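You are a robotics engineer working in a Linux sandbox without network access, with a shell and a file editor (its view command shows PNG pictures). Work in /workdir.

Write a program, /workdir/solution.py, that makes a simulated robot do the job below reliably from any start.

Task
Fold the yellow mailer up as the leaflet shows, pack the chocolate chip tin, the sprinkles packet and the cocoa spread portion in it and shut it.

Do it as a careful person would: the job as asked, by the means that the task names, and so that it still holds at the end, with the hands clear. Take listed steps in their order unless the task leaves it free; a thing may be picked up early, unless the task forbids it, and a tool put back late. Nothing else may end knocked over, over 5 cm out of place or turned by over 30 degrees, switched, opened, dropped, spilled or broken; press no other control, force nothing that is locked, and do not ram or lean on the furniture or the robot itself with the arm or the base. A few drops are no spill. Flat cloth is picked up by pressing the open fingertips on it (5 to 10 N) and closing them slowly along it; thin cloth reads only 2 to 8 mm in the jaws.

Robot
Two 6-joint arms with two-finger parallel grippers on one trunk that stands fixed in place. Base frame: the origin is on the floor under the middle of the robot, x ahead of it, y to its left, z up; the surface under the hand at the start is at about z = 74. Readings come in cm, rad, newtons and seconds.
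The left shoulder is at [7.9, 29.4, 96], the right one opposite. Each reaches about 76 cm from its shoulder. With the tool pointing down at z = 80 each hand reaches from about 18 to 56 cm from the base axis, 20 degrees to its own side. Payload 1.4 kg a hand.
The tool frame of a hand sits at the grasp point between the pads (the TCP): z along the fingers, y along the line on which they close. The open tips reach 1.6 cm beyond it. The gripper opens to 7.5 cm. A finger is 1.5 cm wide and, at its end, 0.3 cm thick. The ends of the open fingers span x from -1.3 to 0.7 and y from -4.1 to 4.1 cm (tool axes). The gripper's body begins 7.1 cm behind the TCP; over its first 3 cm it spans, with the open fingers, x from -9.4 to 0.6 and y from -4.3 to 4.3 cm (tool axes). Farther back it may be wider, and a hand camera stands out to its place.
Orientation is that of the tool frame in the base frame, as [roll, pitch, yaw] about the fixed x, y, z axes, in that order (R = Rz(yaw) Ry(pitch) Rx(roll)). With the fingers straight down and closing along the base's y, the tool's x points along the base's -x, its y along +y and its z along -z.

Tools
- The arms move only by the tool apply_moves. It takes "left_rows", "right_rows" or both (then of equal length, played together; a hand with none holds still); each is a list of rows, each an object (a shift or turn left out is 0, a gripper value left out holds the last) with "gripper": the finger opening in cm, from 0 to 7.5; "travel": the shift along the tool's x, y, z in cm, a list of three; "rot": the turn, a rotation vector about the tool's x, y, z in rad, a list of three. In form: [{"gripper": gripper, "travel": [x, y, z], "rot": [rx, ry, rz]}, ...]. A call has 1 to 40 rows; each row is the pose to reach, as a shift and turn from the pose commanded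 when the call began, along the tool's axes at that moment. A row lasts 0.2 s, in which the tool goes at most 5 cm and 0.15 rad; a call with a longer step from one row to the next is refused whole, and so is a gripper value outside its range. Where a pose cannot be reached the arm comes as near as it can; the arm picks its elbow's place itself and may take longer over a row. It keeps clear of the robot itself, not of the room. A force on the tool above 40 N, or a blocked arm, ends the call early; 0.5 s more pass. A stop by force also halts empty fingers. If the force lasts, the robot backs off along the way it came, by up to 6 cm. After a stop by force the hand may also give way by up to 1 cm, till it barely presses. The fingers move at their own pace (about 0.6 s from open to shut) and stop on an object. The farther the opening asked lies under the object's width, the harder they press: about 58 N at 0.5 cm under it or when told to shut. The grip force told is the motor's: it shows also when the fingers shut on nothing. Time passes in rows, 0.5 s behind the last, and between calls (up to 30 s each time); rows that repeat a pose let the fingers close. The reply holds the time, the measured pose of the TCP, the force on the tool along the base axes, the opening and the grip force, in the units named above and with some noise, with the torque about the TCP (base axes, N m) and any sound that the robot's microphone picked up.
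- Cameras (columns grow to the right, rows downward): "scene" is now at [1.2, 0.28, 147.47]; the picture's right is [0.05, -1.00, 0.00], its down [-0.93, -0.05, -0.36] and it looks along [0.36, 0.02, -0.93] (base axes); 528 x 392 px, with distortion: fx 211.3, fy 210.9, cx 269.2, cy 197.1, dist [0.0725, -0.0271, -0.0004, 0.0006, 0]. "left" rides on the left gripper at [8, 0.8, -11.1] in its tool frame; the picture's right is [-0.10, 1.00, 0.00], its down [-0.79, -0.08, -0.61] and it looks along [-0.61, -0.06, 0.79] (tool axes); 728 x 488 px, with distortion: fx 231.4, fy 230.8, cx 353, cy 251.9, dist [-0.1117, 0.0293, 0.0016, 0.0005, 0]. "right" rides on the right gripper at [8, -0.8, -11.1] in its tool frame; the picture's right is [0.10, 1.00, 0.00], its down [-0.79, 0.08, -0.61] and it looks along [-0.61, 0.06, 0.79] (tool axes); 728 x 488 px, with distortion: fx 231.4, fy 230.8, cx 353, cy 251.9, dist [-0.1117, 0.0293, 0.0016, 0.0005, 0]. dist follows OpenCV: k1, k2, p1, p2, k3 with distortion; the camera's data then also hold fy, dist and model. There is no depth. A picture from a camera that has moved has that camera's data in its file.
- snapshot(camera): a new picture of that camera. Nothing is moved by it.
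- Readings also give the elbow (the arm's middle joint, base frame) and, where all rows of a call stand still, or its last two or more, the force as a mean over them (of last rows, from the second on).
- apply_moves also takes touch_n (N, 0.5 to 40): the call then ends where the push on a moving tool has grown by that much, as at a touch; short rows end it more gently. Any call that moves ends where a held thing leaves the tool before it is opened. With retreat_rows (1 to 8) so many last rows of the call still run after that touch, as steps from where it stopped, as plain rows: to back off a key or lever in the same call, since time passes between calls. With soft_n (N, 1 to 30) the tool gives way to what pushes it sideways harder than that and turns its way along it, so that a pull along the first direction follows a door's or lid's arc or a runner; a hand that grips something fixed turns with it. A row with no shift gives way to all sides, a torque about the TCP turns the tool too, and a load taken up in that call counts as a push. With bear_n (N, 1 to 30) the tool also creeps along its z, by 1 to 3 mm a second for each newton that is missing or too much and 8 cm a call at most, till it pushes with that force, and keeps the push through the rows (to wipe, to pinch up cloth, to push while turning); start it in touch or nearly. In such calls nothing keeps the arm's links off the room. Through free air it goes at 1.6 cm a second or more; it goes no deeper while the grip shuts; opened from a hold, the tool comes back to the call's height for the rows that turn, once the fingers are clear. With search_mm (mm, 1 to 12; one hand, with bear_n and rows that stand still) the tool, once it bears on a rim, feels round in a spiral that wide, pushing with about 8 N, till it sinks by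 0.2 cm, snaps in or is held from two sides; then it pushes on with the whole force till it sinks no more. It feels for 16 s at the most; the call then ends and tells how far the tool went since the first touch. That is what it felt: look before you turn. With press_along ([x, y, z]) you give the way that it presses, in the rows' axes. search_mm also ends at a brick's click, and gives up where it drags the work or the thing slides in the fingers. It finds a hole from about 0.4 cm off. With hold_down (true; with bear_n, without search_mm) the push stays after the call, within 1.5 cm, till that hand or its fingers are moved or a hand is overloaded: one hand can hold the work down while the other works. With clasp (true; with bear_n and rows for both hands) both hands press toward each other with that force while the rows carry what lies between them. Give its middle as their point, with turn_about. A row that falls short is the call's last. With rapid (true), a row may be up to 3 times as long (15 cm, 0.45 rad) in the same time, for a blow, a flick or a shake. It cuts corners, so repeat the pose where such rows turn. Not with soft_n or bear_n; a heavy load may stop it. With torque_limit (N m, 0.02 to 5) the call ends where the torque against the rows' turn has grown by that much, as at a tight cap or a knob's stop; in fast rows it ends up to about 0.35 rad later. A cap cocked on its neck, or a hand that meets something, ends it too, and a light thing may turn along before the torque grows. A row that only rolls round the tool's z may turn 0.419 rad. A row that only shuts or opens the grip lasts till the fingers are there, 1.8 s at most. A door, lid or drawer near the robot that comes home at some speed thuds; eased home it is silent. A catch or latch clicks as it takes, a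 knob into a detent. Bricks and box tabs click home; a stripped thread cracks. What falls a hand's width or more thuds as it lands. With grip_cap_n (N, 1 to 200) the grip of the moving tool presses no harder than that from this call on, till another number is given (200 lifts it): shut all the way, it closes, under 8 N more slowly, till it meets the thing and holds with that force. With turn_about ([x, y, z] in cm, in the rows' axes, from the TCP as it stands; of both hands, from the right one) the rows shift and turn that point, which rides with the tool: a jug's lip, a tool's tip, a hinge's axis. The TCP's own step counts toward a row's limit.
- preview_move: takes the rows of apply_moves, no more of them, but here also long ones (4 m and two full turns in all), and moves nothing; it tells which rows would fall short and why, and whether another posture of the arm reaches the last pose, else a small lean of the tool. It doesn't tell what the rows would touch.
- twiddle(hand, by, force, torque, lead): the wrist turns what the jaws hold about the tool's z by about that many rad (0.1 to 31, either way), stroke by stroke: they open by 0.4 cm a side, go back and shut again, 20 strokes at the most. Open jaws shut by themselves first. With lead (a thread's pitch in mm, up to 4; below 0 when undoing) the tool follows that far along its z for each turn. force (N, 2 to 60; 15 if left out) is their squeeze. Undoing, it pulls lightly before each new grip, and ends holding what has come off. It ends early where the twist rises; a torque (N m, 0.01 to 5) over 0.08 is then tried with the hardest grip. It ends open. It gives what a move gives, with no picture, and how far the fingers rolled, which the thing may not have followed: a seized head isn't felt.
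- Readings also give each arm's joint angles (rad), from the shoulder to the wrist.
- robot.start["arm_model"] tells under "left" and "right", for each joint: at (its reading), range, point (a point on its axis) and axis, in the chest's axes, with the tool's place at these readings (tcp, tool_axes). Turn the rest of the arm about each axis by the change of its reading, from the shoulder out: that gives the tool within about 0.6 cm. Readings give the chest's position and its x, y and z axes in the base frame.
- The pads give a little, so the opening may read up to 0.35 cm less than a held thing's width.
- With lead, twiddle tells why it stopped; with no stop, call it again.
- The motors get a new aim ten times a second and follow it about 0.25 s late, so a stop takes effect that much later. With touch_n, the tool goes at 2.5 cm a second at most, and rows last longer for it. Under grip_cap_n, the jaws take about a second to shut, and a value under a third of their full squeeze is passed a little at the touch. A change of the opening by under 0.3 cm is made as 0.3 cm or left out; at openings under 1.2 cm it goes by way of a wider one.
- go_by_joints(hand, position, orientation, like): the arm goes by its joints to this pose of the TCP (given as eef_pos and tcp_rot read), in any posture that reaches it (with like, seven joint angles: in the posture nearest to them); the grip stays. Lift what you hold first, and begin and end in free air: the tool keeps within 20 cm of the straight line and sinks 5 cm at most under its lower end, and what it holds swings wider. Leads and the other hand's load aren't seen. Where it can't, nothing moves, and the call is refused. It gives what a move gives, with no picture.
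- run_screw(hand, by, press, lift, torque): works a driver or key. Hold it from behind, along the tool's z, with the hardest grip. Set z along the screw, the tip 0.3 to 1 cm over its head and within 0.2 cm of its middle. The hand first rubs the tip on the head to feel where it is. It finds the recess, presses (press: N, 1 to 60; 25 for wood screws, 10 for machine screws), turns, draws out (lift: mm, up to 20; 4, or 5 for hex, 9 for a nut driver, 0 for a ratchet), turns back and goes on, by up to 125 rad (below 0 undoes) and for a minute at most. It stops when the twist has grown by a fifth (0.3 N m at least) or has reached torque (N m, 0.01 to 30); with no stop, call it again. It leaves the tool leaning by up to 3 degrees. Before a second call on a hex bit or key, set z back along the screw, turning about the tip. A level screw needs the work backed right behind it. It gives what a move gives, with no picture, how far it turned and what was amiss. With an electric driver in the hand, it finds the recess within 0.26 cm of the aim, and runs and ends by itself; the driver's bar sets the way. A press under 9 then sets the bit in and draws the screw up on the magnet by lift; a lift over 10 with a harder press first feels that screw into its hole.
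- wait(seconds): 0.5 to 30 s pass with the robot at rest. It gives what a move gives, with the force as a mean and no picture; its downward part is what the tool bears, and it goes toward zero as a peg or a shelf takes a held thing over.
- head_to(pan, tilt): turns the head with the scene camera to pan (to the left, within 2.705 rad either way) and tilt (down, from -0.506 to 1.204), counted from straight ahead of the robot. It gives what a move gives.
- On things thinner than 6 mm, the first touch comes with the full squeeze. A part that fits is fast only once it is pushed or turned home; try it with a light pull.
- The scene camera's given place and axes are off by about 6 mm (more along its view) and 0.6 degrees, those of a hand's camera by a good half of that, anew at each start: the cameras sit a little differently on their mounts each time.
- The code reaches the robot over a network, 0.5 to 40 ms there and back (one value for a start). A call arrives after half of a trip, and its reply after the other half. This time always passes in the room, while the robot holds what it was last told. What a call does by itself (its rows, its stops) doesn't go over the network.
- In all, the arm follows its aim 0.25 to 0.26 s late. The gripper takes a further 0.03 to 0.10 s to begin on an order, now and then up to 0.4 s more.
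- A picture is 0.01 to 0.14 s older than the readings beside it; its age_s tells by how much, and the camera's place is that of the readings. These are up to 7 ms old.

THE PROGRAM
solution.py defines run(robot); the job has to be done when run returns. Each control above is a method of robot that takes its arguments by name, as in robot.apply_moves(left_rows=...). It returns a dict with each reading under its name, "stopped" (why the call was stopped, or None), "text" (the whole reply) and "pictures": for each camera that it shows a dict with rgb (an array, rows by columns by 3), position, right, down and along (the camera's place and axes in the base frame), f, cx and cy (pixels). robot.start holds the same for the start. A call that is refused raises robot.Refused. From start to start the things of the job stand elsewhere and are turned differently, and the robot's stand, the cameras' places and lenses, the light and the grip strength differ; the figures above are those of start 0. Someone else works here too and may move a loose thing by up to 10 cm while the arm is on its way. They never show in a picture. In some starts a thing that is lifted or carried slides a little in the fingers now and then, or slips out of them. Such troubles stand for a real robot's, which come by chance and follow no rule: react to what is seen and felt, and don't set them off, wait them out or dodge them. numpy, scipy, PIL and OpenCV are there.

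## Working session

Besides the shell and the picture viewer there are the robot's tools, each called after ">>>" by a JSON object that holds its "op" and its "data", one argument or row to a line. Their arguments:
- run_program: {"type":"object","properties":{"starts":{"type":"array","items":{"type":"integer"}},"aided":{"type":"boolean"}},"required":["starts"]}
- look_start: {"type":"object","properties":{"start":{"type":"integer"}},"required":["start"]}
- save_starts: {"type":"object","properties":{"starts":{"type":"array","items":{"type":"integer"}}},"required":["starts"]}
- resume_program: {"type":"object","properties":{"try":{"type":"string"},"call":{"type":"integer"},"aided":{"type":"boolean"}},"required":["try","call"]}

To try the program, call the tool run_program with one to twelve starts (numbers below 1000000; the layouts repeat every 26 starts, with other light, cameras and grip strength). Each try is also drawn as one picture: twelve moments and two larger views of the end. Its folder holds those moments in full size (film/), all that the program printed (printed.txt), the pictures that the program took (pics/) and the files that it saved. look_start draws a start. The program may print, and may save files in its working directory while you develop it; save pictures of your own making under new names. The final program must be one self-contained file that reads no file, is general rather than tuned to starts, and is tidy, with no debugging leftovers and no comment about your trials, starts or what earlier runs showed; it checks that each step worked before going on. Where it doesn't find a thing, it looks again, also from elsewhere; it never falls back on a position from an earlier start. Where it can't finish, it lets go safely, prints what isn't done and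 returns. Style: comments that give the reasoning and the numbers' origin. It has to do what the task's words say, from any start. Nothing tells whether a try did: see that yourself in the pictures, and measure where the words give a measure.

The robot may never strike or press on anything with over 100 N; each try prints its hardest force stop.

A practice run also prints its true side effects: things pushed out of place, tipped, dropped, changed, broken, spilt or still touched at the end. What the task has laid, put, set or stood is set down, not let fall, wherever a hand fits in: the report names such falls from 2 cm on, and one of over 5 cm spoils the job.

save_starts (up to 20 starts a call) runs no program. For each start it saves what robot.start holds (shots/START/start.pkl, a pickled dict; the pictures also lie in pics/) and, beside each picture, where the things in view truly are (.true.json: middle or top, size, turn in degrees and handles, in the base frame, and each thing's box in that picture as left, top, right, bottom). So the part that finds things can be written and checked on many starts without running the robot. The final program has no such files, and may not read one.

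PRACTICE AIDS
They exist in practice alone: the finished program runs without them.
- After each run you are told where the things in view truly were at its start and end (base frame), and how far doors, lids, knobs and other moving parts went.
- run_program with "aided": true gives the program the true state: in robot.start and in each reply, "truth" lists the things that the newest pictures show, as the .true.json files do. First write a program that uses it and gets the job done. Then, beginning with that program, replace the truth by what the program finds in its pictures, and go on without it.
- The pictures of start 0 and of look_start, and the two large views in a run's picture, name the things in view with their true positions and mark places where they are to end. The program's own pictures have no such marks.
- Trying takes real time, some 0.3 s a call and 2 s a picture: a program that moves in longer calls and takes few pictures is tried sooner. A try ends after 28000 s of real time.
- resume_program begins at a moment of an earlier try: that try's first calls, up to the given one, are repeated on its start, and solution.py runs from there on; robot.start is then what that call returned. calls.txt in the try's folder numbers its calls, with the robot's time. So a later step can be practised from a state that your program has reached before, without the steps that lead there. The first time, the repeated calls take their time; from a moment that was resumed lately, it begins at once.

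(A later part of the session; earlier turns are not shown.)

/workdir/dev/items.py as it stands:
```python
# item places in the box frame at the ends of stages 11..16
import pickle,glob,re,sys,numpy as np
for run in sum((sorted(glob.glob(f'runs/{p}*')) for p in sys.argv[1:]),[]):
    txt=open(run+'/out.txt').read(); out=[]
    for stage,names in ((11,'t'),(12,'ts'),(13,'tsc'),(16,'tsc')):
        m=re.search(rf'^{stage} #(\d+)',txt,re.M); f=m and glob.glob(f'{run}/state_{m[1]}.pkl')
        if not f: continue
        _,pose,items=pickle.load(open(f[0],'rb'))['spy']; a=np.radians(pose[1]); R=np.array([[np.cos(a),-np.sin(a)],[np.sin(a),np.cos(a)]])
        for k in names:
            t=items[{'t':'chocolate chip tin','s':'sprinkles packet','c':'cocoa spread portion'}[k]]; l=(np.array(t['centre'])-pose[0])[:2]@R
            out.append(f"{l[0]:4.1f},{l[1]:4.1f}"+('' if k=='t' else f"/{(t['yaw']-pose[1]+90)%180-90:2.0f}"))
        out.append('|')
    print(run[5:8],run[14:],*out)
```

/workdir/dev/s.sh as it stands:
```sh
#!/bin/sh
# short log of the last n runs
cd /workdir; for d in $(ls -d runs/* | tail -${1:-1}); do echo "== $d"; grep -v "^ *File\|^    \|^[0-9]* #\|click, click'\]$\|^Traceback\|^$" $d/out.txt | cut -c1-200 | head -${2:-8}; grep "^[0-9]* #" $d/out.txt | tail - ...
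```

>>> {"op": "run_program", "data": {
  "starts": [60,66,69,99,101,78,80,83,85,88],
  "aided": true
}}

```text
start 60: the program ran to its end; ended at 944 s after 814 calls; force stops 0; side effects: none; picture: runs/086_start60/film.png
truly, at the start (base frame, cm): yellow mailer middle [39.4, 11.4, 74.1], turned -107.0 degrees; chocolate chip tin middle [44.9, -18.3, 75.1], turned -42.0 degrees; yellow mailer inside top [39.7, 11.2, 74.2], turned -107.0 degrees; sprinkles packet middle [63.8, -24.7, 75.0], turned 116.0 degrees; cocoa spread portion middle [42.9, 41.3, 74.9], turned -165.0 degrees; yellow mailer front wall middle [31.2, 13.8, 74.1], turned to 0.0 degrees (shut 90.0, open 0.0); yellow mailer left front ear middle [34.7, 25.1, 74.1], turned to -0.0 degrees (shut 90.0, open 0.0); yellow mailer right front ear middle [27.9, 2.5, 74.1], turned to -0.0 degrees (shut 90.0, open 0.0); yellow mailer left outer wall middle [43.0, 23.4, 74.1], turned to -0.0 degrees (shut 90.0, open 0.0); yellow mailer left wall top middle [43.9, 26.5, 74.1], turned to 0.0 degrees (shut 90.0, open 0.0); yellow mailer right outer wall middle [35.7, -0.7, 74.1], turned to -0.0 degrees (shut 90.0, open 0.0); yellow mailer left inner wall middle [44.8, 29.6, 74.1], turned to 0.0 degrees (shut 90.0, open 0.0); yellow mailer back wall middle [47.6, 8.9, 74.1], turned to -0.0 degrees (shut 90.0, open 0.0); yellow mailer right wall top middle [34.8, -3.8, 74.1], turned to 0.0 degrees (shut 90.0, open 0.0); yellow mailer left back ear middle [50.8, 20.2, 74.1], turned to 0.0 degrees (shut 90.0, open 0.0); yellow mailer right inner wall middle [33.9, -6.8, 74.1], turned to 0.0 degrees (shut 90.0, open 0.0)
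truly, at the end (base frame, cm): hand tracker middle [60.8, -55.5, 80.2], turned -90.0 degrees; yellow mailer left wall top middle [41.7, 9.8, 80.1], turned to 85.0 degrees (shut 90.0, open 0.0); red tracker dock middle [60.8, -55.5, 76.9], turned -90.0 degrees; yellow mailer right wall top middle [41.6, -9.0, 80.1], turned to 87.4 degrees (shut 90.0, open 0.0); yellow mailer left outer wall middle [41.7, 10.0, 77.1], turned to 89.6 degrees (shut 90.0, open 0.0); yellow mailer left inner wall middle [41.7, 9.5, 77.2], turned to 94.3 degrees (shut 90.0, open 0.0); yellow mailer right outer wall middle [41.6, -9.2, 77.1], turned to 89.6 degrees (shut 90.0, open 0.0); yellow mailer right inner wall middle [41.6, -8.7, 77.2], turned to 92.5 degrees (shut 90.0, open 0.0); spacer ring middle [33.8, 76.0, 75.1], turned -90.0 degrees; hand tracker middle [60.8, -67.5, 80.2], turned -90.0 degrees; yellow tracker dock middle [60.8, -67.5, 76.9], turned -90.0 degrees
truly, parts that move: yellow mailer front wall turns from 90 (shut) to 0 (open) degrees: 0 at the start, 0 to 143.3 on the way, 89.2 at the end; yellow mailer left front ear turns from 90 (shut) to 0 (open) degrees: -0 at the start, -11 to 154.2 on the way, 89.5 at the end; yellow mailer right front ear turns from 90 (shut) to 0 (open) degrees: -0 at the start, -11 to 160.6 on the way, 89.5 at the end; yellow mailer left outer wall turns from 90 (shut) to 0 (open) degrees: -0 at the start, -0 to 90.4 on the way, 89.6 at the end; yellow mailer left wall top turns from 90 (shut) to 0 (open) degrees: 0 at the start, -0.1 to 90.7 on the way, 85 at the end; yellow mailer right outer wall turns from 90 (shut) to 0 (open) degrees: -0 at the start, -0 to 90.4 on the way, 89.6 at the end; yellow mailer left inner wall turns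 from 90 (shut) to 0 (open) degrees: 0 at the start, 0 to 105 on the way, 94.3 at the end; yellow mailer back wall turns from 90 (shut) to 0 (open) degrees: -0 at the start, -0.1 to 154.3 on the way, 91.2 at the end

start 66: the program ran to its end; ended at 950 s after 838 calls; force stops 0; side effects: none; picture: runs/086_start66/film.png
truly, at the start (base frame, cm): yellow mailer middle [41.3, 7.1, 74.1], turned -93.0 degrees; chocolate chip tin middle [46.7, -20.6, 75.1], turned -16.0 degrees; yellow mailer inside top [41.7, 7.0, 74.2], turned -93.0 degrees; sprinkles packet middle [63.5, -26.5, 75.0], turned 45.0 degrees; cocoa spread portion middle [65.9, 34.0, 74.9], turned 125.0 degrees; yellow mailer right inner wall middle [40.5, -11.9, 74.1], turned to 0.0 degrees (shut 90.0, open 0.0); yellow mailer right wall top middle [40.6, -8.8, 74.1], turned to 0.0 degrees (shut 90.0, open 0.0); yellow mailer right outer wall middle [40.8, -5.5, 74.1], turned to -0.0 degrees (shut 90.0, open 0.0); yellow mailer right front ear middle [32.4, -4.4, 74.1], turned to -0.0 degrees (shut 90.0, open 0.0); yellow mailer right back ear middle [49.2, -5.1, 74.1], turned to 0.0 degrees (shut 90.0, open 0.0); yellow mailer front wall middle [32.8, 7.4, 74.1], turned to 0.0 degrees (shut 90.0, open 0.0); yellow mailer right lid wing middle [58.1, -4.7, 74.1], turned to 0.0 degrees (shut 90.0, open 0.0); yellow mailer back wall middle [49.9, 6.7, 74.1], turned to -0.0 degrees (shut 90.0, open 0.0); yellow mailer left inner wall middle [42.2, 26.1, 74.1], turned to 0.0 degrees (shut 90.0, open 0.0); yellow mailer lid middle [58.4, 6.3, 74.1], turned to -0.0 degrees (shut 90.0, open 0.0); yellow mailer left front ear middle [33.4, 19.2, 74.1], turned to -0.0 degrees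 (shut 90.0, open 0.0)
truly, at the end (base frame, cm): yellow mailer left wall top middle [42.0, 9.6, 80.1], turned to 92.3 degrees (shut 90.0, open 0.0); yellow mailer right wall top middle [41.2, -9.1, 80.1], turned to 85.4 degrees (shut 90.0, open 0.0); yellow mailer left outer wall middle [42.0, 9.9, 77.1], turned to 89.6 degrees (shut 90.0, open 0.0); hand tracker middle [65.8, -50.5, 80.2], turned -90.0 degrees; yellow mailer left inner wall middle [42.0, 9.4, 77.1], turned to 87.5 degrees (shut 90.0, open 0.0); yellow mailer left lid wing middle [41.9, 8.8, 77.7], turned to 95.8 degrees (shut 90.0, open 0.0); yellow mailer right outer wall middle [41.2, -9.3, 77.1], turned to 89.6 degrees (shut 90.0, open 0.0); yellow mailer right inner wall middle [41.2, -8.8, 77.2], turned to 94.4 degrees (shut 90.0, open 0.0); red tracker dock middle [65.8, -50.5, 76.9], turned -90.0 degrees; hand tracker middle [65.8, -62.5, 80.2], turned -90.0 degrees
truly, parts that move: yellow mailer right inner wall turns from 90 (shut) to 0 (open) degrees: 0 at the start, 0 to 108.1 on the way, 94.4 at the end; yellow mailer right wall top turns from 90 (shut) to 0 (open) degrees: 0 at the start, -0.2 to 99.9 on the way, 85.4 at the end; yellow mailer right outer wall turns from 90 (shut) to 0 (open) degrees: -0 at the start, -0 to 90.4 on the way, 89.6 at the end; yellow mailer right front ear turns from 90 (shut) to 0 (open) degrees: -0 at the start, -6.4 to 160.2 on the way, 89.5 at the end; yellow mailer right back ear turns from 90 (shut) to 0 (open) degrees: 0 at the start, -53.4 to 171.9 on the way, 89.5 at the end; yellow mailer front wall turns from 90 (shut) to 0 (open) degrees: 0 at the start, 0 to 140.9 on the way, 89.2 at the end; yellow mailer right lid wing turns from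 90 (shut) to 0 (open) degrees: 0 at the start, -0.2 to 166 on the way, 92.8 at the end; yellow mailer back wall turns from 90 (shut) to 0 (open) degrees: -0 at the start, -0.2 to 159.1 on the way, 91.2 at the end

start 69: the program ran to its end; ended at 968 s after 827 calls; force stops 0; side effects: none; picture: runs/086_start69/film.png
truly, at the start (base frame, cm): yellow mailer middle [43.0, -14.4, 74.1], turned -95.0 degrees; chocolate chip tin middle [68.0, -25.6, 75.3], turned 170.0 degrees; yellow mailer inside top [43.4, -14.5, 74.2], turned -95.0 degrees; sprinkles packet middle [57.2, -27.6, 75.2], turned 41.0 degrees; cocoa spread portion middle [46.2, 23.2, 74.9], turned 175.0 degrees; yellow mailer left front ear middle [35.6, -2.0, 74.1], turned to -0.0 degrees (shut 90.0, open 0.0); yellow mailer right front ear middle [33.6, -25.5, 74.1], turned to 0.0 degrees (shut 90.0, open 0.0); yellow mailer front wall middle [34.5, -13.7, 74.1], turned to -0.0 degrees (shut 90.0, open 0.0); yellow mailer right outer wall middle [42.0, -27.0, 74.1], turned to 0.0 degrees (shut 90.0, open 0.0); yellow mailer left inner wall middle [44.6, 4.5, 74.1], turned to -0.0 degrees (shut 90.0, open 0.0); yellow mailer left wall top middle [44.3, 1.3, 74.1], turned to -0.0 degrees (shut 90.0, open 0.0); yellow mailer right wall top middle [41.7, -30.2, 74.1], turned to -0.0 degrees (shut 90.0, open 0.0); yellow mailer left outer wall middle [44.1, -1.9, 74.1], turned to -0.0 degrees (shut 90.0, open 0.0); yellow mailer right inner wall middle [41.4, -33.4, 74.1], turned to -0.0 degrees (shut 90.0, open 0.0); yellow mailer right back ear middle [50.4, -26.9, 74.1], turned to 0.0 degrees (shut 90.0, open 0.0); yellow mailer back wall middle [51.6, -15.2, 74.1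], turned to -0.0 degrees (shut 90.0, open 0.0)
truly, at the end (base frame, cm): spacer ring middle [38.8, 66.0, 75.1], turned -90.0 degrees; yellow mailer left wall top middle [42.4, 10.1, 80.1], turned to 84.7 degrees (shut 90.0, open 0.0); yellow mailer left outer wall middle [42.4, 10.3, 77.1], turned to 89.6 degrees (shut 90.0, open 0.0); yellow mailer right wall top middle [41.6, -8.6, 80.1], turned to 88.2 degrees (shut 90.0, open 0.0); spacer ring middle [38.8, 73.5, 75.1], turned -90.0 degrees; yellow mailer left inner wall middle [42.4, 9.8, 77.2], turned to 94.6 degrees (shut 90.0, open 0.0); yellow mailer right outer wall middle [41.5, -8.8, 77.1], turned to 89.6 degrees (shut 90.0, open 0.0); yellow mailer right inner wall middle [41.6, -8.4, 77.2], turned to 91.6 degrees (shut 90.0, open 0.0); medium tier middle [51.3, 72.0, 75.5], turned -90.0 degrees; hand tracker middle [65.8, -65.5, 80.2], turned -90.0 degrees
truly, parts that move: yellow mailer left front ear turns from 90 (shut) to 0 (open) degrees: -0 at the start, -8.9 to 156.4 on the way, 89.5 at the end; yellow mailer right front ear turns from 90 (shut) to 0 (open) degrees: 0 at the start, -8.9 to 159.9 on the way, 89.5 at the end; yellow mailer front wall turns from 90 (shut) to 0 (open) degrees: -0 at the start, -0 to 142.2 on the way, 89.2 at the end; yellow mailer right outer wall turns from 90 (shut) to 0 (open) degrees: 0 at the start, 0 to 90.4 on the way, 89.6 at the end; yellow mailer left inner wall turns from 90 (shut) to 0 (open) degrees: -0 at the start, -0 to 103.7 on the way, 94.6 at the end; yellow mailer left wall top turns from 90 (shut) to 0 (open) degrees: -0 at the start, -0.1 to 89.4 on the way, 84.7 at the end; yellow mailer right wall top turns from 90 (shut) to 0 (open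) degrees: -0 at the start, -0.2 to 100.7 on the way, 88.2 at the end; yellow mailer left outer wall turns from 90 (shut) to 0 (open) degrees: -0 at the start, -0.1 to 90.5 on the way, 89.6 at the end

start 99: the program ran to its end; ended at 1042 s after 896 calls; force stops 0; side effects: none; picture: runs/086_start99/film.png
truly, at the start (base frame, cm): yellow mailer middle [56.6, 14.7, 74.1], turned 120.0 degrees; chocolate chip tin middle [51.3, -30.3, 75.1], turned 113.0 degrees; yellow mailer inside top [56.2, 14.5, 74.2], turned 120.0 degrees; sprinkles packet middle [65.7, -20.4, 75.0], turned -24.0 degrees; cocoa spread portion middle [50.4, 44.6, 74.9], turned 11.0 degrees; yellow mailer right lid wing middle [36.1, 15.8, 74.1], turned to 0.0 degrees (shut 90.0, open 0.0); yellow mailer tuck flap middle [34.6, 2.3, 74.1], turned to -0.0 degrees (shut 90.0, open 0.0); yellow mailer right back ear middle [43.4, 20.8, 74.1], turned to 0.0 degrees (shut 90.0, open 0.0); yellow mailer lid middle [41.7, 6.3, 74.1], turned to -0.0 degrees (shut 90.0, open 0.0); yellow mailer back wall middle [49.1, 10.5, 74.1], turned to -0.0 degrees (shut 90.0, open 0.0); yellow mailer right outer wall middle [50.3, 25.7, 74.1], turned to -0.0 degrees (shut 90.0, open 0.0); yellow mailer right wall top middle [48.7, 28.5, 74.1], turned to 0.0 degrees (shut 90.0, open 0.0); yellow mailer right inner wall middle [47.2, 31.3, 74.1], turned to 0.0 degrees (shut 90.0, open 0.0); yellow mailer left lid wing middle [47.0, -3.3, 74.1], turned to 0.0 degrees (shut 90.0, open 0.0); yellow mailer left back ear middle [55.1, 0.3, 74.1], turned to 0.0 degrees (shut 90.0, open 0.0); yellow mailer right front ear middle [58.1, 29.2, 74.1], turned to -0.0 degrees (shut 90.0, open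 0.0)
truly, at the end (base frame, cm): yellow mailer left wall top middle [43.2, 10.5, 80.1], turned to 93.7 degrees (shut 90.0, open 0.0); yellow mailer left outer wall middle [43.2, 10.8, 77.1], turned to 89.6 degrees (shut 90.0, open 0.0); yellow mailer left inner wall middle [43.1, 10.3, 77.1], turned to 85.8 degrees (shut 90.0, open 0.0); yellow mailer right wall top middle [42.2, -8.2, 80.1], turned to 87.4 degrees (shut 90.0, open 0.0); yellow mailer left lid wing middle [43.1, 9.7, 77.7], turned to 96.5 degrees (shut 90.0, open 0.0); hand tracker middle [65.8, -55.5, 80.2], turned -90.0 degrees; yellow mailer right outer wall middle [42.1, -8.4, 77.1], turned to 89.6 degrees (shut 90.0, open 0.0); yellow mailer right inner wall middle [42.2, -7.9, 77.2], turned to 92.3 degrees (shut 90.0, open 0.0); spacer ring middle [38.8, 76.0, 75.1], turned -90.0 degrees; red tracker dock middle [65.8, -55.5, 76.9], turned -90.0 degrees
truly, parts that move: yellow mailer right lid wing turns from 90 (shut) to 0 (open) degrees: 0 at the start, -0.1 to 171.8 on the way, 98.7 at the end; yellow mailer tuck flap turns from 90 (shut) to 0 (open) degrees: -0 at the start, -0 to 113.9 on the way, 88.6 at the end; yellow mailer right back ear turns from 90 (shut) to 0 (open) degrees: 0 at the start, -54.2 to 172 on the way, 89.5 at the end; yellow mailer lid turns from 90 (shut) to 0 (open) degrees: -0 at the start, -5.1 to 91.2 on the way, 91.2 at the end; yellow mailer back wall turns from 90 (shut) to 0 (open) degrees: -0 at the start, -0.2 to 159.4 on the way, 91.2 at the end; yellow mailer right outer wall turns from 90 (shut) to 0 (open) degrees: -0 at the start, -0.1 to 90.4 on the way, 89.6 at the end; yellow mailer right wall top turns from 90 (shut) to 0 (open) degrees: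 0 at the start, -0.3 to 100 on the way, 87.4 at the end; yellow mailer right inner wall turns from 90 (shut) to 0 (open) degrees: 0 at the start, 0 to 104.6 on the way, 92.3 at the end

start 101: the program ran to its end; ended at 1043 s after 904 calls; force stops 0; side effects: none; picture: runs/086_start101/film.png
truly, at the start (base frame, cm): yellow mailer middle [49.0, 8.6, 74.1], turned 161.0 degrees; chocolate chip tin middle [47.2, -37.1, 75.1], turned 169.0 degrees; yellow mailer inside top [48.9, 8.2, 74.2], turned 161.0 degrees; sprinkles packet middle [56.6, -26.3, 75.0], turned 5.0 degrees; cocoa spread portion middle [49.1, 40.9, 74.9], turned 46.0 degrees; yellow mailer right inner wall middle [31.1, 14.9, 74.1], turned to 0.0 degrees (shut 90.0, open 0.0); yellow mailer right wall top middle [34.1, 13.9, 74.1], turned to 0.0 degrees (shut 90.0, open 0.0); yellow mailer right outer wall middle [37.1, 12.8, 74.1], turned to -0.0 degrees (shut 90.0, open 0.0); yellow mailer right back ear middle [35.1, 4.6, 74.1], turned to 0.0 degrees (shut 90.0, open 0.0); yellow mailer right front ear middle [40.7, 20.5, 74.1], turned to -0.0 degrees (shut 90.0, open 0.0); yellow mailer right lid wing middle [32.9, -4.0, 74.1], turned to 0.0 degrees (shut 90.0, open 0.0); yellow mailer tuck flap middle [40.6, -15.2, 74.1], turned to -0.0 degrees (shut 90.0, open 0.0); yellow mailer lid middle [43.3, -7.5, 74.1], turned to -0.0 degrees (shut 90.0, open 0.0); yellow mailer back wall middle [46.1, 0.5, 74.1], turned to -0.0 degrees (shut 90.0, open 0.0); yellow mailer front wall middle [51.8, 16.7, 74.1], turned to 0.0 degrees (shut 90.0, open 0.0); yellow mailer left lid wing middle [53.6, -11.3, 74.1], turned to 0.0 degrees (shut 90.0, open 0.0)
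truly, at the end (base frame, cm): spacer ring middle [33.8, 71.0, 75.1], turned -90.0 degrees; yellow mailer left wall top middle [42.7, 10.9, 80.1], turned to 86.8 degrees (shut 90.0, open 0.0); yellow mailer left outer wall middle [42.7, 11.1, 77.1], turned to 89.6 degrees (shut 90.0, open 0.0); hand tracker middle [60.8, -60.5, 80.2], turned -90.0 degrees; yellow mailer left inner wall middle [42.7, 10.6, 77.2], turned to 92.8 degrees (shut 90.0, open 0.0); yellow mailer right wall top middle [42.6, -7.9, 80.1], turned to 86.6 degrees (shut 90.0, open 0.0); red tracker dock middle [60.8, -60.5, 76.9], turned -90.0 degrees; yellow mailer right outer wall middle [42.6, -8.1, 77.1], turned to 89.6 degrees (shut 90.0, open 0.0); yellow mailer right inner wall middle [42.6, -7.6, 77.2], turned to 93.1 degrees (shut 90.0, open 0.0); spacer ring middle [33.8, 78.5, 75.1], turned -90.0 degrees; medium tier middle [46.3, 77.0, 75.5], turned -90.0 degrees
truly, parts that move: yellow mailer right inner wall turns from 90 (shut) to 0 (open) degrees: 0 at the start, 0 to 104.8 on the way, 93.1 at the end; yellow mailer right wall top turns from 90 (shut) to 0 (open) degrees: 0 at the start, -0.2 to 101 on the way, 86.6 at the end; yellow mailer right outer wall turns from 90 (shut) to 0 (open) degrees: -0 at the start, -0 to 90.4 on the way, 89.6 at the end; yellow mailer right back ear turns from 90 (shut) to 0 (open) degrees: 0 at the start, -59.4 to 171.9 on the way, 89.5 at the end; yellow mailer right front ear turns from 90 (shut) to 0 (open) degrees: -0 at the start, -10.6 to 161 on the way, 89.5 at the end; yellow mailer right lid wing turns from 90 (shut) to 0 (open) degrees: 0 at the start, 0 to 169.4 on the way, 100.4 at the end; yellow mailer tuck flap turns from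 90 (shut) to 0 (open) degrees: -0 at the start, -0.9 to 113.8 on the way, 88.6 at the end; yellow mailer lid turns from 90 (shut) to 0 (open) degrees: -0 at the start, -5.4 to 91 on the way, 91 at the end

start 78: the program ran to its end; ended at 942 s after 829 calls; force stops 0; side effects: none; picture: runs/086_start78/film.png
truly, at the start (base frame, cm): yellow mailer middle [48.3, 9.7, 74.1], turned -168.0 degrees; chocolate chip tin middle [39.1, -17.9, 75.1], turned 157.0 degrees; yellow mailer inside top [48.4, 9.3, 74.2], turned -168.0 degrees; sprinkles packet middle [63.9, -23.0, 75.0], turned 111.0 degrees; cocoa spread portion middle [52.8, 41.4, 74.9], turned 156.0 degrees; yellow mailer right front ear middle [35.0, 15.4, 74.1], turned to -0.0 degrees (shut 90.0, open 0.0); yellow mailer right wall top middle [32.9, 6.3, 74.1], turned to -0.0 degrees (shut 90.0, open 0.0); yellow mailer right inner wall middle [29.8, 5.6, 74.1], turned to -0.0 degrees (shut 90.0, open 0.0); yellow mailer right outer wall middle [36.0, 7.0, 74.1], turned to -0.0 degrees (shut 90.0, open 0.0); yellow mailer front wall middle [46.5, 18.1, 74.1], turned to 0.0 degrees (shut 90.0, open 0.0); yellow mailer right back ear middle [38.6, -1.1, 74.1], turned to 0.0 degrees (shut 90.0, open 0.0); yellow mailer back wall middle [50.2, 1.3, 74.1], turned to -0.0 degrees (shut 90.0, open 0.0); yellow mailer right lid wing middle [41.3, -9.5, 74.1], turned to 0.0 degrees (shut 90.0, open 0.0); yellow mailer left front ear middle [58.0, 20.5, 74.1], turned to -0.0 degrees (shut 90.0, open 0.0); yellow mailer lid middle [52.0, -7.0, 74.1], turned to -0.0 degrees (shut 90.0, open 0.0); yellow mailer left outer wall middle [60.6, 12.5, 74.1], turned to -0.0 degrees (shut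 90.0, open 0.0)
truly, at the end (base frame, cm): spacer ring middle [38.8, 71.0, 75.1], turned -90.0 degrees; yellow mailer right wall top middle [40.2, -8.9, 80.1], turned to 92.7 degrees (shut 90.0, open 0.0); yellow mailer left wall top middle [42.4, 9.7, 80.1], turned to 85.8 degrees (shut 90.0, open 0.0); yellow mailer right outer wall middle [40.2, -9.1, 77.1], turned to 89.6 degrees (shut 90.0, open 0.0); yellow mailer left outer wall middle [42.4, 10.0, 77.1], turned to 89.6 degrees (shut 90.0, open 0.0); yellow mailer right inner wall middle [40.3, -8.6, 77.1], turned to 87.2 degrees (shut 90.0, open 0.0); yellow mailer right lid wing middle [40.3, -8.1, 77.6], turned to 95.3 degrees (shut 90.0, open 0.0); yellow mailer left inner wall middle [42.4, 9.5, 77.2], turned to 94.0 degrees (shut 90.0, open 0.0); hand tracker middle [65.8, -60.5, 80.2], turned -90.0 degrees; spacer ring middle [38.8, 78.5, 75.1], turned -90.0 degrees; red tracker dock middle [65.8, -60.5, 76.9], turned -90.0 degrees
truly, parts that move: yellow mailer right front ear turns from 90 (shut) to 0 (open) degrees: -0 at the start, -17.3 to 156.2 on the way, 89.5 at the end; yellow mailer right wall top turns from 90 (shut) to 0 (open) degrees: -0 at the start, -0.2 to 96.4 on the way, 92.7 at the end; yellow mailer right inner wall turns from 90 (shut) to 0 (open) degrees: -0 at the start, -0 to 109.5 on the way, 87.2 at the end; yellow mailer right outer wall turns from 90 (shut) to 0 (open) degrees: -0 at the start, -0 to 90.5 on the way, 89.6 at the end; yellow mailer front wall turns from 90 (shut) to 0 (open) degrees: 0 at the start, 0 to 145.4 on the way, 89.2 at the end; yellow mailer right back ear turns from 90 (shut) to 0 (open) degrees: 0 at the start, -54.8 to 172 on the way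, 89.5 at the end; yellow mailer back wall turns from 90 (shut) to 0 (open) degrees: -0 at the start, -0.2 to 159.5 on the way, 91.2 at the end; yellow mailer right lid wing turns from 90 (shut) to 0 (open) degrees: 0 at the start, 0 to 171.6 on the way, 95.3 at the end

start 80: the program ran to its end; ended at 951 s after 825 calls; force stops 0; side effects: none; picture: runs/086_start80/film.png
truly, at the start (base frame, cm): yellow mailer middle [42.1, -3.7, 74.1], turned -89.0 degrees; chocolate chip tin middle [38.4, -33.7, 75.1], turned -120.0 degrees; yellow mailer inside top [42.5, -3.7, 74.2], turned -89.0 degrees; sprinkles packet middle [56.4, -26.1, 75.0], turned -97.0 degrees; cocoa spread portion middle [38.7, 35.4, 74.9], turned 151.0 degrees; yellow mailer right front ear middle [33.9, -15.7, 74.1], turned to -0.0 degrees (shut 90.0, open 0.0); yellow mailer left front ear middle [33.3, 7.9, 74.1], turned to -0.0 degrees (shut 90.0, open 0.0); yellow mailer right inner wall middle [42.5, -22.7, 74.1], turned to 0.0 degrees (shut 90.0, open 0.0); yellow mailer right wall top middle [42.5, -19.5, 74.1], turned to 0.0 degrees (shut 90.0, open 0.0); yellow mailer right outer wall middle [42.4, -16.3, 74.1], turned to -0.0 degrees (shut 90.0, open 0.0); yellow mailer front wall middle [33.5, -3.9, 74.1], turned to 0.0 degrees (shut 90.0, open 0.0); yellow mailer left outer wall middle [41.8, 8.9, 74.1], turned to -0.0 degrees (shut 90.0, open 0.0); yellow mailer left wall top middle [41.7, 12.1, 74.1], turned to 0.0 degrees (shut 90.0, open 0.0); yellow mailer left inner wall middle [41.6, 15.3, 74.1], turned to 0.0 degrees (shut 90.0, open 0.0); yellow mailer right back ear middle [50.8, -15.3, 74.1], turned to 0.0 degrees (shut 90.0, open 0.0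); yellow mailer left back ear middle [50.2, 8.3, 74.1], turned to 0.0 degrees (shut 90.0, open 0.0)
truly, at the end (base frame, cm): spacer ring middle [33.8, 66.0, 75.1], turned -90.0 degrees; yellow mailer left wall top middle [42.0, 11.3, 80.1], turned to 87.6 degrees (shut 90.0, open 0.0); spacer ring middle [33.8, 73.5, 75.1], turned -90.0 degrees; yellow mailer left outer wall middle [42.0, 11.5, 77.1], turned to 89.6 degrees (shut 90.0, open 0.0); yellow mailer left inner wall middle [42.0, 11.0, 77.2], turned to 92.1 degrees (shut 90.0, open 0.0); medium tier middle [46.3, 72.0, 75.5], turned -90.0 degrees; yellow mailer right wall top middle [42.3, -7.5, 80.1], turned to 85.3 degrees (shut 90.0, open 0.0); yellow mailer right outer wall middle [42.3, -7.7, 77.1], turned to 89.6 degrees (shut 90.0, open 0.0); yellow mailer right inner wall middle [42.3, -7.2, 77.2], turned to 94.5 degrees (shut 90.0, open 0.0); hand tracker middle [60.8, -65.5, 80.2], turned -90.0 degrees; red tracker dock middle [60.8, -65.5, 76.9], turned -90.0 degrees; spacer ring middle [33.8, 81.0, 75.1], turned -90.0 degrees
truly, parts that move: yellow mailer right front ear turns from 90 (shut) to 0 (open) degrees: -0 at the start, -12.7 to 157.2 on the way, 89.5 at the end; yellow mailer left front ear turns from 90 (shut) to 0 (open) degrees: -0 at the start, -12.7 to 152.4 on the way, 89.5 at the end; yellow mailer right inner wall turns from 90 (shut) to 0 (open) degrees: 0 at the start, 0 to 105.4 on the way, 94.5 at the end; yellow mailer right wall top turns from 90 (shut) to 0 (open) degrees: 0 at the start, -0.3 to 99.9 on the way, 85.3 at the end; yellow mailer right outer wall turns from 90 (shut) to 0 (open) degrees: -0 at the start, -0 to 90.4 on the way, 89.6 at the end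; yellow mailer front wall turns from 90 (shut) to 0 (open) degrees: 0 at the start, 0 to 144.1 on the way, 89.2 at the end; yellow mailer left outer wall turns from 90 (shut) to 0 (open) degrees: -0 at the start, -0.1 to 90.4 on the way, 89.6 at the end; yellow mailer left wall top turns from 90 (shut) to 0 (open) degrees: 0 at the start, -0.1 to 102.1 on the way, 87.6 at the end

start 83: the program ran to its end; ended at 910 s after 796 calls; force stops 0; side effects: none; picture: runs/086_start83/film.png
truly, at the start (base frame, cm): yellow mailer middle [45.2, -12.5, 74.1], turned -130.0 degrees; chocolate chip tin middle [40.0, -37.1, 75.1], turned -74.0 degrees; yellow mailer inside top [45.5, -12.8, 74.2], turned -130.0 degrees; sprinkles packet middle [47.2, -47.3, 75.0], turned 29.0 degrees; cocoa spread portion middle [56.8, 27.8, 74.9], turned -4.0 degrees; yellow mailer right inner wall middle [33.0, -27.1, 74.1], turned to -0.0 degrees (shut 90.0, open 0.0); yellow mailer right wall top middle [35.0, -24.6, 74.1], turned to -0.0 degrees (shut 90.0, open 0.0); yellow mailer right outer wall middle [37.1, -22.2, 74.1], turned to -0.0 degrees (shut 90.0, open 0.0); yellow mailer right front ear middle [31.1, -16.1, 74.1], turned to -0.0 degrees (shut 90.0, open 0.0); yellow mailer right back ear middle [44.1, -27.0, 74.1], turned to 0.0 degrees (shut 90.0, open 0.0); yellow mailer front wall middle [38.6, -7.0, 74.1], turned to 0.0 degrees (shut 90.0, open 0.0); yellow mailer left front ear middle [46.3, 2.0, 74.1], turned to -0.0 degrees (shut 90.0, open 0.0); yellow mailer back wall middle [51.8, -18.0, 74.1], turned to -0.0 degrees (shut 90.0, open 0.0); yellow mailer right lid wing middle [51.4, -32.0, 74.1], turned to 0.0 degrees (shut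 90.0, open 0.0); yellow mailer left outer wall middle [53.3, -2.8, 74.1], turned to -0.0 degrees (shut 90.0, open 0.0); yellow mailer lid middle [58.3, -23.5, 74.1], turned to -0.0 degrees (shut 90.0, open 0.0)
truly, at the end (base frame, cm): spacer ring middle [38.8, 61.0, 75.1], turned -90.0 degrees; spacer ring middle [38.8, 68.5, 75.1], turned -90.0 degrees; yellow mailer left wall top middle [41.1, 10.3, 80.1], turned to 89.4 degrees (shut 90.0, open 0.0); yellow mailer left outer wall middle [41.2, 10.6, 77.1], turned to 89.6 degrees (shut 90.0, open 0.0); medium tier middle [51.3, 67.0, 75.5], turned -90.0 degrees; yellow mailer right wall top middle [40.3, -8.4, 80.1], turned to 92.0 degrees (shut 90.0, open 0.0); yellow mailer left inner wall middle [41.1, 10.1, 77.2], turned to 90.3 degrees (shut 90.0, open 0.0); yellow mailer left lid wing middle [41.0, 9.5, 77.6], turned to 95.1 degrees (shut 90.0, open 0.0); yellow mailer right outer wall middle [40.2, -8.6, 77.1], turned to 89.6 degrees (shut 90.0, open 0.0); yellow mailer right inner wall middle [40.3, -8.1, 77.1], turned to 87.8 degrees (shut 90.0, open 0.0); yellow mailer right lid wing middle [40.2, -7.7, 77.6], turned to 92.7 degrees (shut 90.0, open 0.0); spacer ring middle [38.8, 76.0, 75.1], turned -90.0 degrees
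truly, parts that move: yellow mailer right inner wall turns from 90 (shut) to 0 (open) degrees: -0 at the start, -0 to 98.7 on the way, 87.8 at the end; yellow mailer right wall top turns from 90 (shut) to 0 (open) degrees: -0 at the start, -0.3 to 103.2 on the way, 92 at the end; yellow mailer right outer wall turns from 90 (shut) to 0 (open) degrees: -0 at the start, -0 to 90.5 on the way, 89.6 at the end; yellow mailer right front ear turns from 90 (shut) to 0 (open) degrees: -0 at the start, -9.6 to 152.6 on the way, 89.5 at the end; yellow mailer right back ear turns from 90 (shut) to 0 (open) degrees: 0 at the start, -49.7 to 170.8 on the way, 89.5 at the end; yellow mailer front wall turns from 90 (shut) to 0 (open) degrees: 0 at the start, 0 to 142.5 on the way, 89.2 at the end; yellow mailer left front ear turns from 90 (shut) to 0 (open) degrees: -0 at the start, -9.6 to 156.1 on the way, 89.5 at the end; yellow mailer back wall turns from 90 (shut) to 0 (open) degrees: -0 at the start, -0.1 to 158 on the way, 91.2 at the end

start 85: the program ran to its end; ended at 1000 s after 846 calls; force stops 0; side effects: none; picture: runs/086_start85/film.png
truly, at the start (base frame, cm): yellow mailer middle [45.1, 14.0, 74.1], turned -119.0 degrees; chocolate chip tin middle [36.2, -18.3, 75.1], turned 15.0 degrees; yellow mailer inside top [45.5, 13.8, 74.2], turned -119.0 degrees; sprinkles packet middle [33.4, -10.3, 75.0], turned 59.0 degrees; cocoa spread portion middle [43.9, 37.3, 74.9], turned 9.0 degrees; yellow mailer front wall middle [37.6, 18.1, 74.1], turned to 0.0 degrees (shut 90.0, open 0.0); yellow mailer left front ear middle [43.4, 28.4, 74.1], turned to 0.0 degrees (shut 90.0, open 0.0); yellow mailer right inner wall middle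 [36.0, -2.7, 74.1], turned to 0.0 degrees (shut 90.0, open 0.0); yellow mailer right wall top middle [37.5, 0.1, 74.1], turned to 0.0 degrees (shut 90.0, open 0.0); yellow mailer right front ear middle [32.0, 7.7, 74.1], turned to 0.0 degrees (shut 90.0, open 0.0); yellow mailer left outer wall middle [51.2, 25.0, 74.1], turned to -0.0 degrees (shut 90.0, open 0.0); yellow mailer right outer wall middle [39.1, 2.9, 74.1], turned to 0.0 degrees (shut 90.0, open 0.0); yellow mailer left wall top middle [52.7, 27.9, 74.1], turned to 0.0 degrees (shut 90.0, open 0.0); yellow mailer left inner wall middle [54.3, 30.6, 74.1], turned to 0.0 degrees (shut 90.0, open 0.0); yellow mailer back wall middle [52.7, 9.8, 74.1], turned to 0.0 degrees (shut 90.0, open 0.0); yellow mailer right back ear middle [46.9, -0.4, 74.1], turned to -0.0 degrees (shut 90.0, open 0.0)
truly, at the end (base frame, cm): hand tracker middle [60.8, -55.5, 80.2], turned -90.0 degrees; yellow mailer left wall top middle [40.4, 10.0, 80.1], turned to 89.1 degrees (shut 90.0, open 0.0); red tracker dock middle [60.8, -55.5, 76.9], turned -90.0 degrees; yellow mailer right wall top middle [40.6, -8.7, 80.1], turned to 85.8 degrees (shut 90.0, open 0.0); yellow mailer left outer wall middle [40.4, 10.2, 77.1], turned to 89.6 degrees (shut 90.0, open 0.0); yellow mailer left inner wall middle [40.4, 9.7, 77.2], turned to 90.6 degrees (shut 90.0, open 0.0); yellow mailer right outer wall middle [40.6, -9.0, 77.1], turned to 89.6 degrees (shut 90.0, open 0.0); yellow mailer right inner wall middle [40.6, -8.5, 77.2], turned to 94.0 degrees (shut 90.0, open 0.0); spacer ring middle [33.8, 76.0, 75.1], turned -90.0 degrees; hand tracker middle [60.8, -67.5, 80.2], turned -90.0 degrees; yellow tracker dock middle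 [60.8, -67.5, 76.9], turned -90.0 degrees
truly, parts that move: yellow mailer front wall turns from 90 (shut) to 0 (open) degrees: 0 at the start, 0 to 143 on the way, 89.2 at the end; yellow mailer left front ear turns from 90 (shut) to 0 (open) degrees: 0 at the start, -10.5 to 150.8 on the way, 89.5 at the end; yellow mailer right inner wall turns from 90 (shut) to 0 (open) degrees: 0 at the start, 0 to 108.2 on the way, 94 at the end; yellow mailer right wall top turns from 90 (shut) to 0 (open) degrees: 0 at the start, -0.3 to 96.2 on the way, 85.8 at the end; yellow mailer right front ear turns from 90 (shut) to 0 (open) degrees: 0 at the start, -10.5 to 159.6 on the way, 89.5 at the end; yellow mailer left outer wall turns from 90 (shut) to 0 (open) degrees: -0 at the start, -0.3 to 90.4 on the way, 89.6 at the end; yellow mailer right outer wall turns from 90 (shut) to 0 (open) degrees: 0 at the start, 0 to 90.4 on the way, 89.6 at the end; yellow mailer left wall top turns from 90 (shut) to 0 (open) degrees: 0 at the start, -0.1 to 99.4 on the way, 89.1 at the end

start 88: the program ran to its end; ended at 932 s after 813 calls; force stops 0; side effects: none; picture: runs/086_start88/film.png
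truly, at the start (base frame, cm): yellow mailer middle [38.8, -6.1, 74.1], turned -126.0 degrees; chocolate chip tin middle [62.6, -35.1, 75.1], turned -177.0 degrees; yellow mailer inside top [39.1, -6.3, 74.2], turned -126.0 degrees; sprinkles packet middle [50.1, -40.6, 75.0], turned 71.0 degrees; cocoa spread portion middle [43.1, 20.0, 74.9], turned 152.0 degrees; yellow mailer front wall middle [31.9, -1.0, 74.1], turned to 0.0 degrees (shut 90.0, open 0.0); yellow mailer left front ear middle [38.9, 8.4, 74.1], turned to -0.0 degrees (shut 90.0, open 0.0); yellow mailer right front ear middle [25.0, -10.6, 74.1], turned to -0.0 degrees (shut 90.0, open 0.0); yellow mailer left outer wall middle [46.2, 4.1, 74.1], turned to -0.0 degrees (shut 90.0, open 0.0); yellow mailer right outer wall middle [31.3, -16.3, 74.1], turned to -0.0 degrees (shut 90.0, open 0.0); yellow mailer left wall top middle [48.1, 6.7, 74.1], turned to 0.0 degrees (shut 90.0, open 0.0); yellow mailer right wall top middle [29.4, -18.9, 74.1], turned to 0.0 degrees (shut 90.0, open 0.0); yellow mailer back wall middle [45.7, -11.2, 74.1], turned to -0.0 degrees (shut 90.0, open 0.0); yellow mailer left inner wall middle [50.0, 9.2, 74.1], turned to 0.0 degrees (shut 90.0, open 0.0); yellow mailer right inner wall middle [27.5, -21.4, 74.1], turned to 0.0 degrees (shut 90.0, open 0.0); yellow mailer left back ear middle [52.6, -1.6, 74.1], turned to 0.0 degrees (shut 90.0, open 0.0)
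truly, at the end (base frame, cm): spacer ring middle [33.8, 66.0, 75.1], turned -90.0 degrees; spacer ring middle [33.8, 73.5, 75.1], turned -90.0 degrees; yellow mailer left wall top middle [41.2, 9.8, 80.1], turned to 88.3 degrees (shut 90.0, open 0.0); yellow mailer right wall top middle [40.7, -9.0, 80.1], turned to 84.1 degrees (shut 90.0, open 0.0); yellow mailer left outer wall middle [41.2, 10.0, 77.1], turned to 89.6 degrees (shut 90.0, open 0.0); medium tier middle [46.3, 72.0, 75.5], turned -90.0 degrees; yellow mailer right outer wall middle [40.7, -9.2, 77.1], turned to 89.6 degrees (shut 90.0, open 0.0); yellow mailer left inner wall middle [41.2, 9.5, 77.2], turned to 91.4 degrees (shut 90.0, open 0.0); yellow mailer right inner wall middle [40.7, -8.7, 77.2], turned to 95.8 degrees (shut 90.0, open 0.0); hand tracker middle [60.8, -65.5, 80.2], turned -90.0 degrees; red tracker dock middle [60.8, -65.5, 76.9], turned -90.0 degrees; spacer ring middle [33.8, 81.0, 75.1], turned -90.0 degrees
truly, parts that move: yellow mailer front wall turns from 90 (shut) to 0 (open) degrees: 0 at the start, 0 to 143.7 on the way, 89.2 at the end; yellow mailer left front ear turns from 90 (shut) to 0 (open) degrees: -0 at the start, -11.9 to 150.7 on the way, 89.5 at the end; yellow mailer right front ear turns from 90 (shut) to 0 (open) degrees: -0 at the start, -11.9 to 156 on the way, 89.5 at the end; yellow mailer left outer wall turns from 90 (shut) to 0 (open) degrees: -0 at the start, -0.3 to 90.5 on the way, 89.6 at the end; yellow mailer right outer wall turns from 90 (shut) to 0 (open) degrees: -0 at the start, -0 to 90.4 on the way, 89.6 at the end; yellow mailer left wall top turns from 90 (shut) to 0 (open) degrees: 0 at the start, -0.1 to 101.9 on the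 way, 88.3 at the end; yellow mailer right wall top turns from 90 (shut) to 0 (open) degrees: 0 at the start, -0.2 to 99.6 on the way, 84.1 at the end; yellow mailer back wall turns from 90 (shut) to 0 (open) degrees: -0 at the start, -0.1 to 162.4 on the way, 91.2 at the end
```

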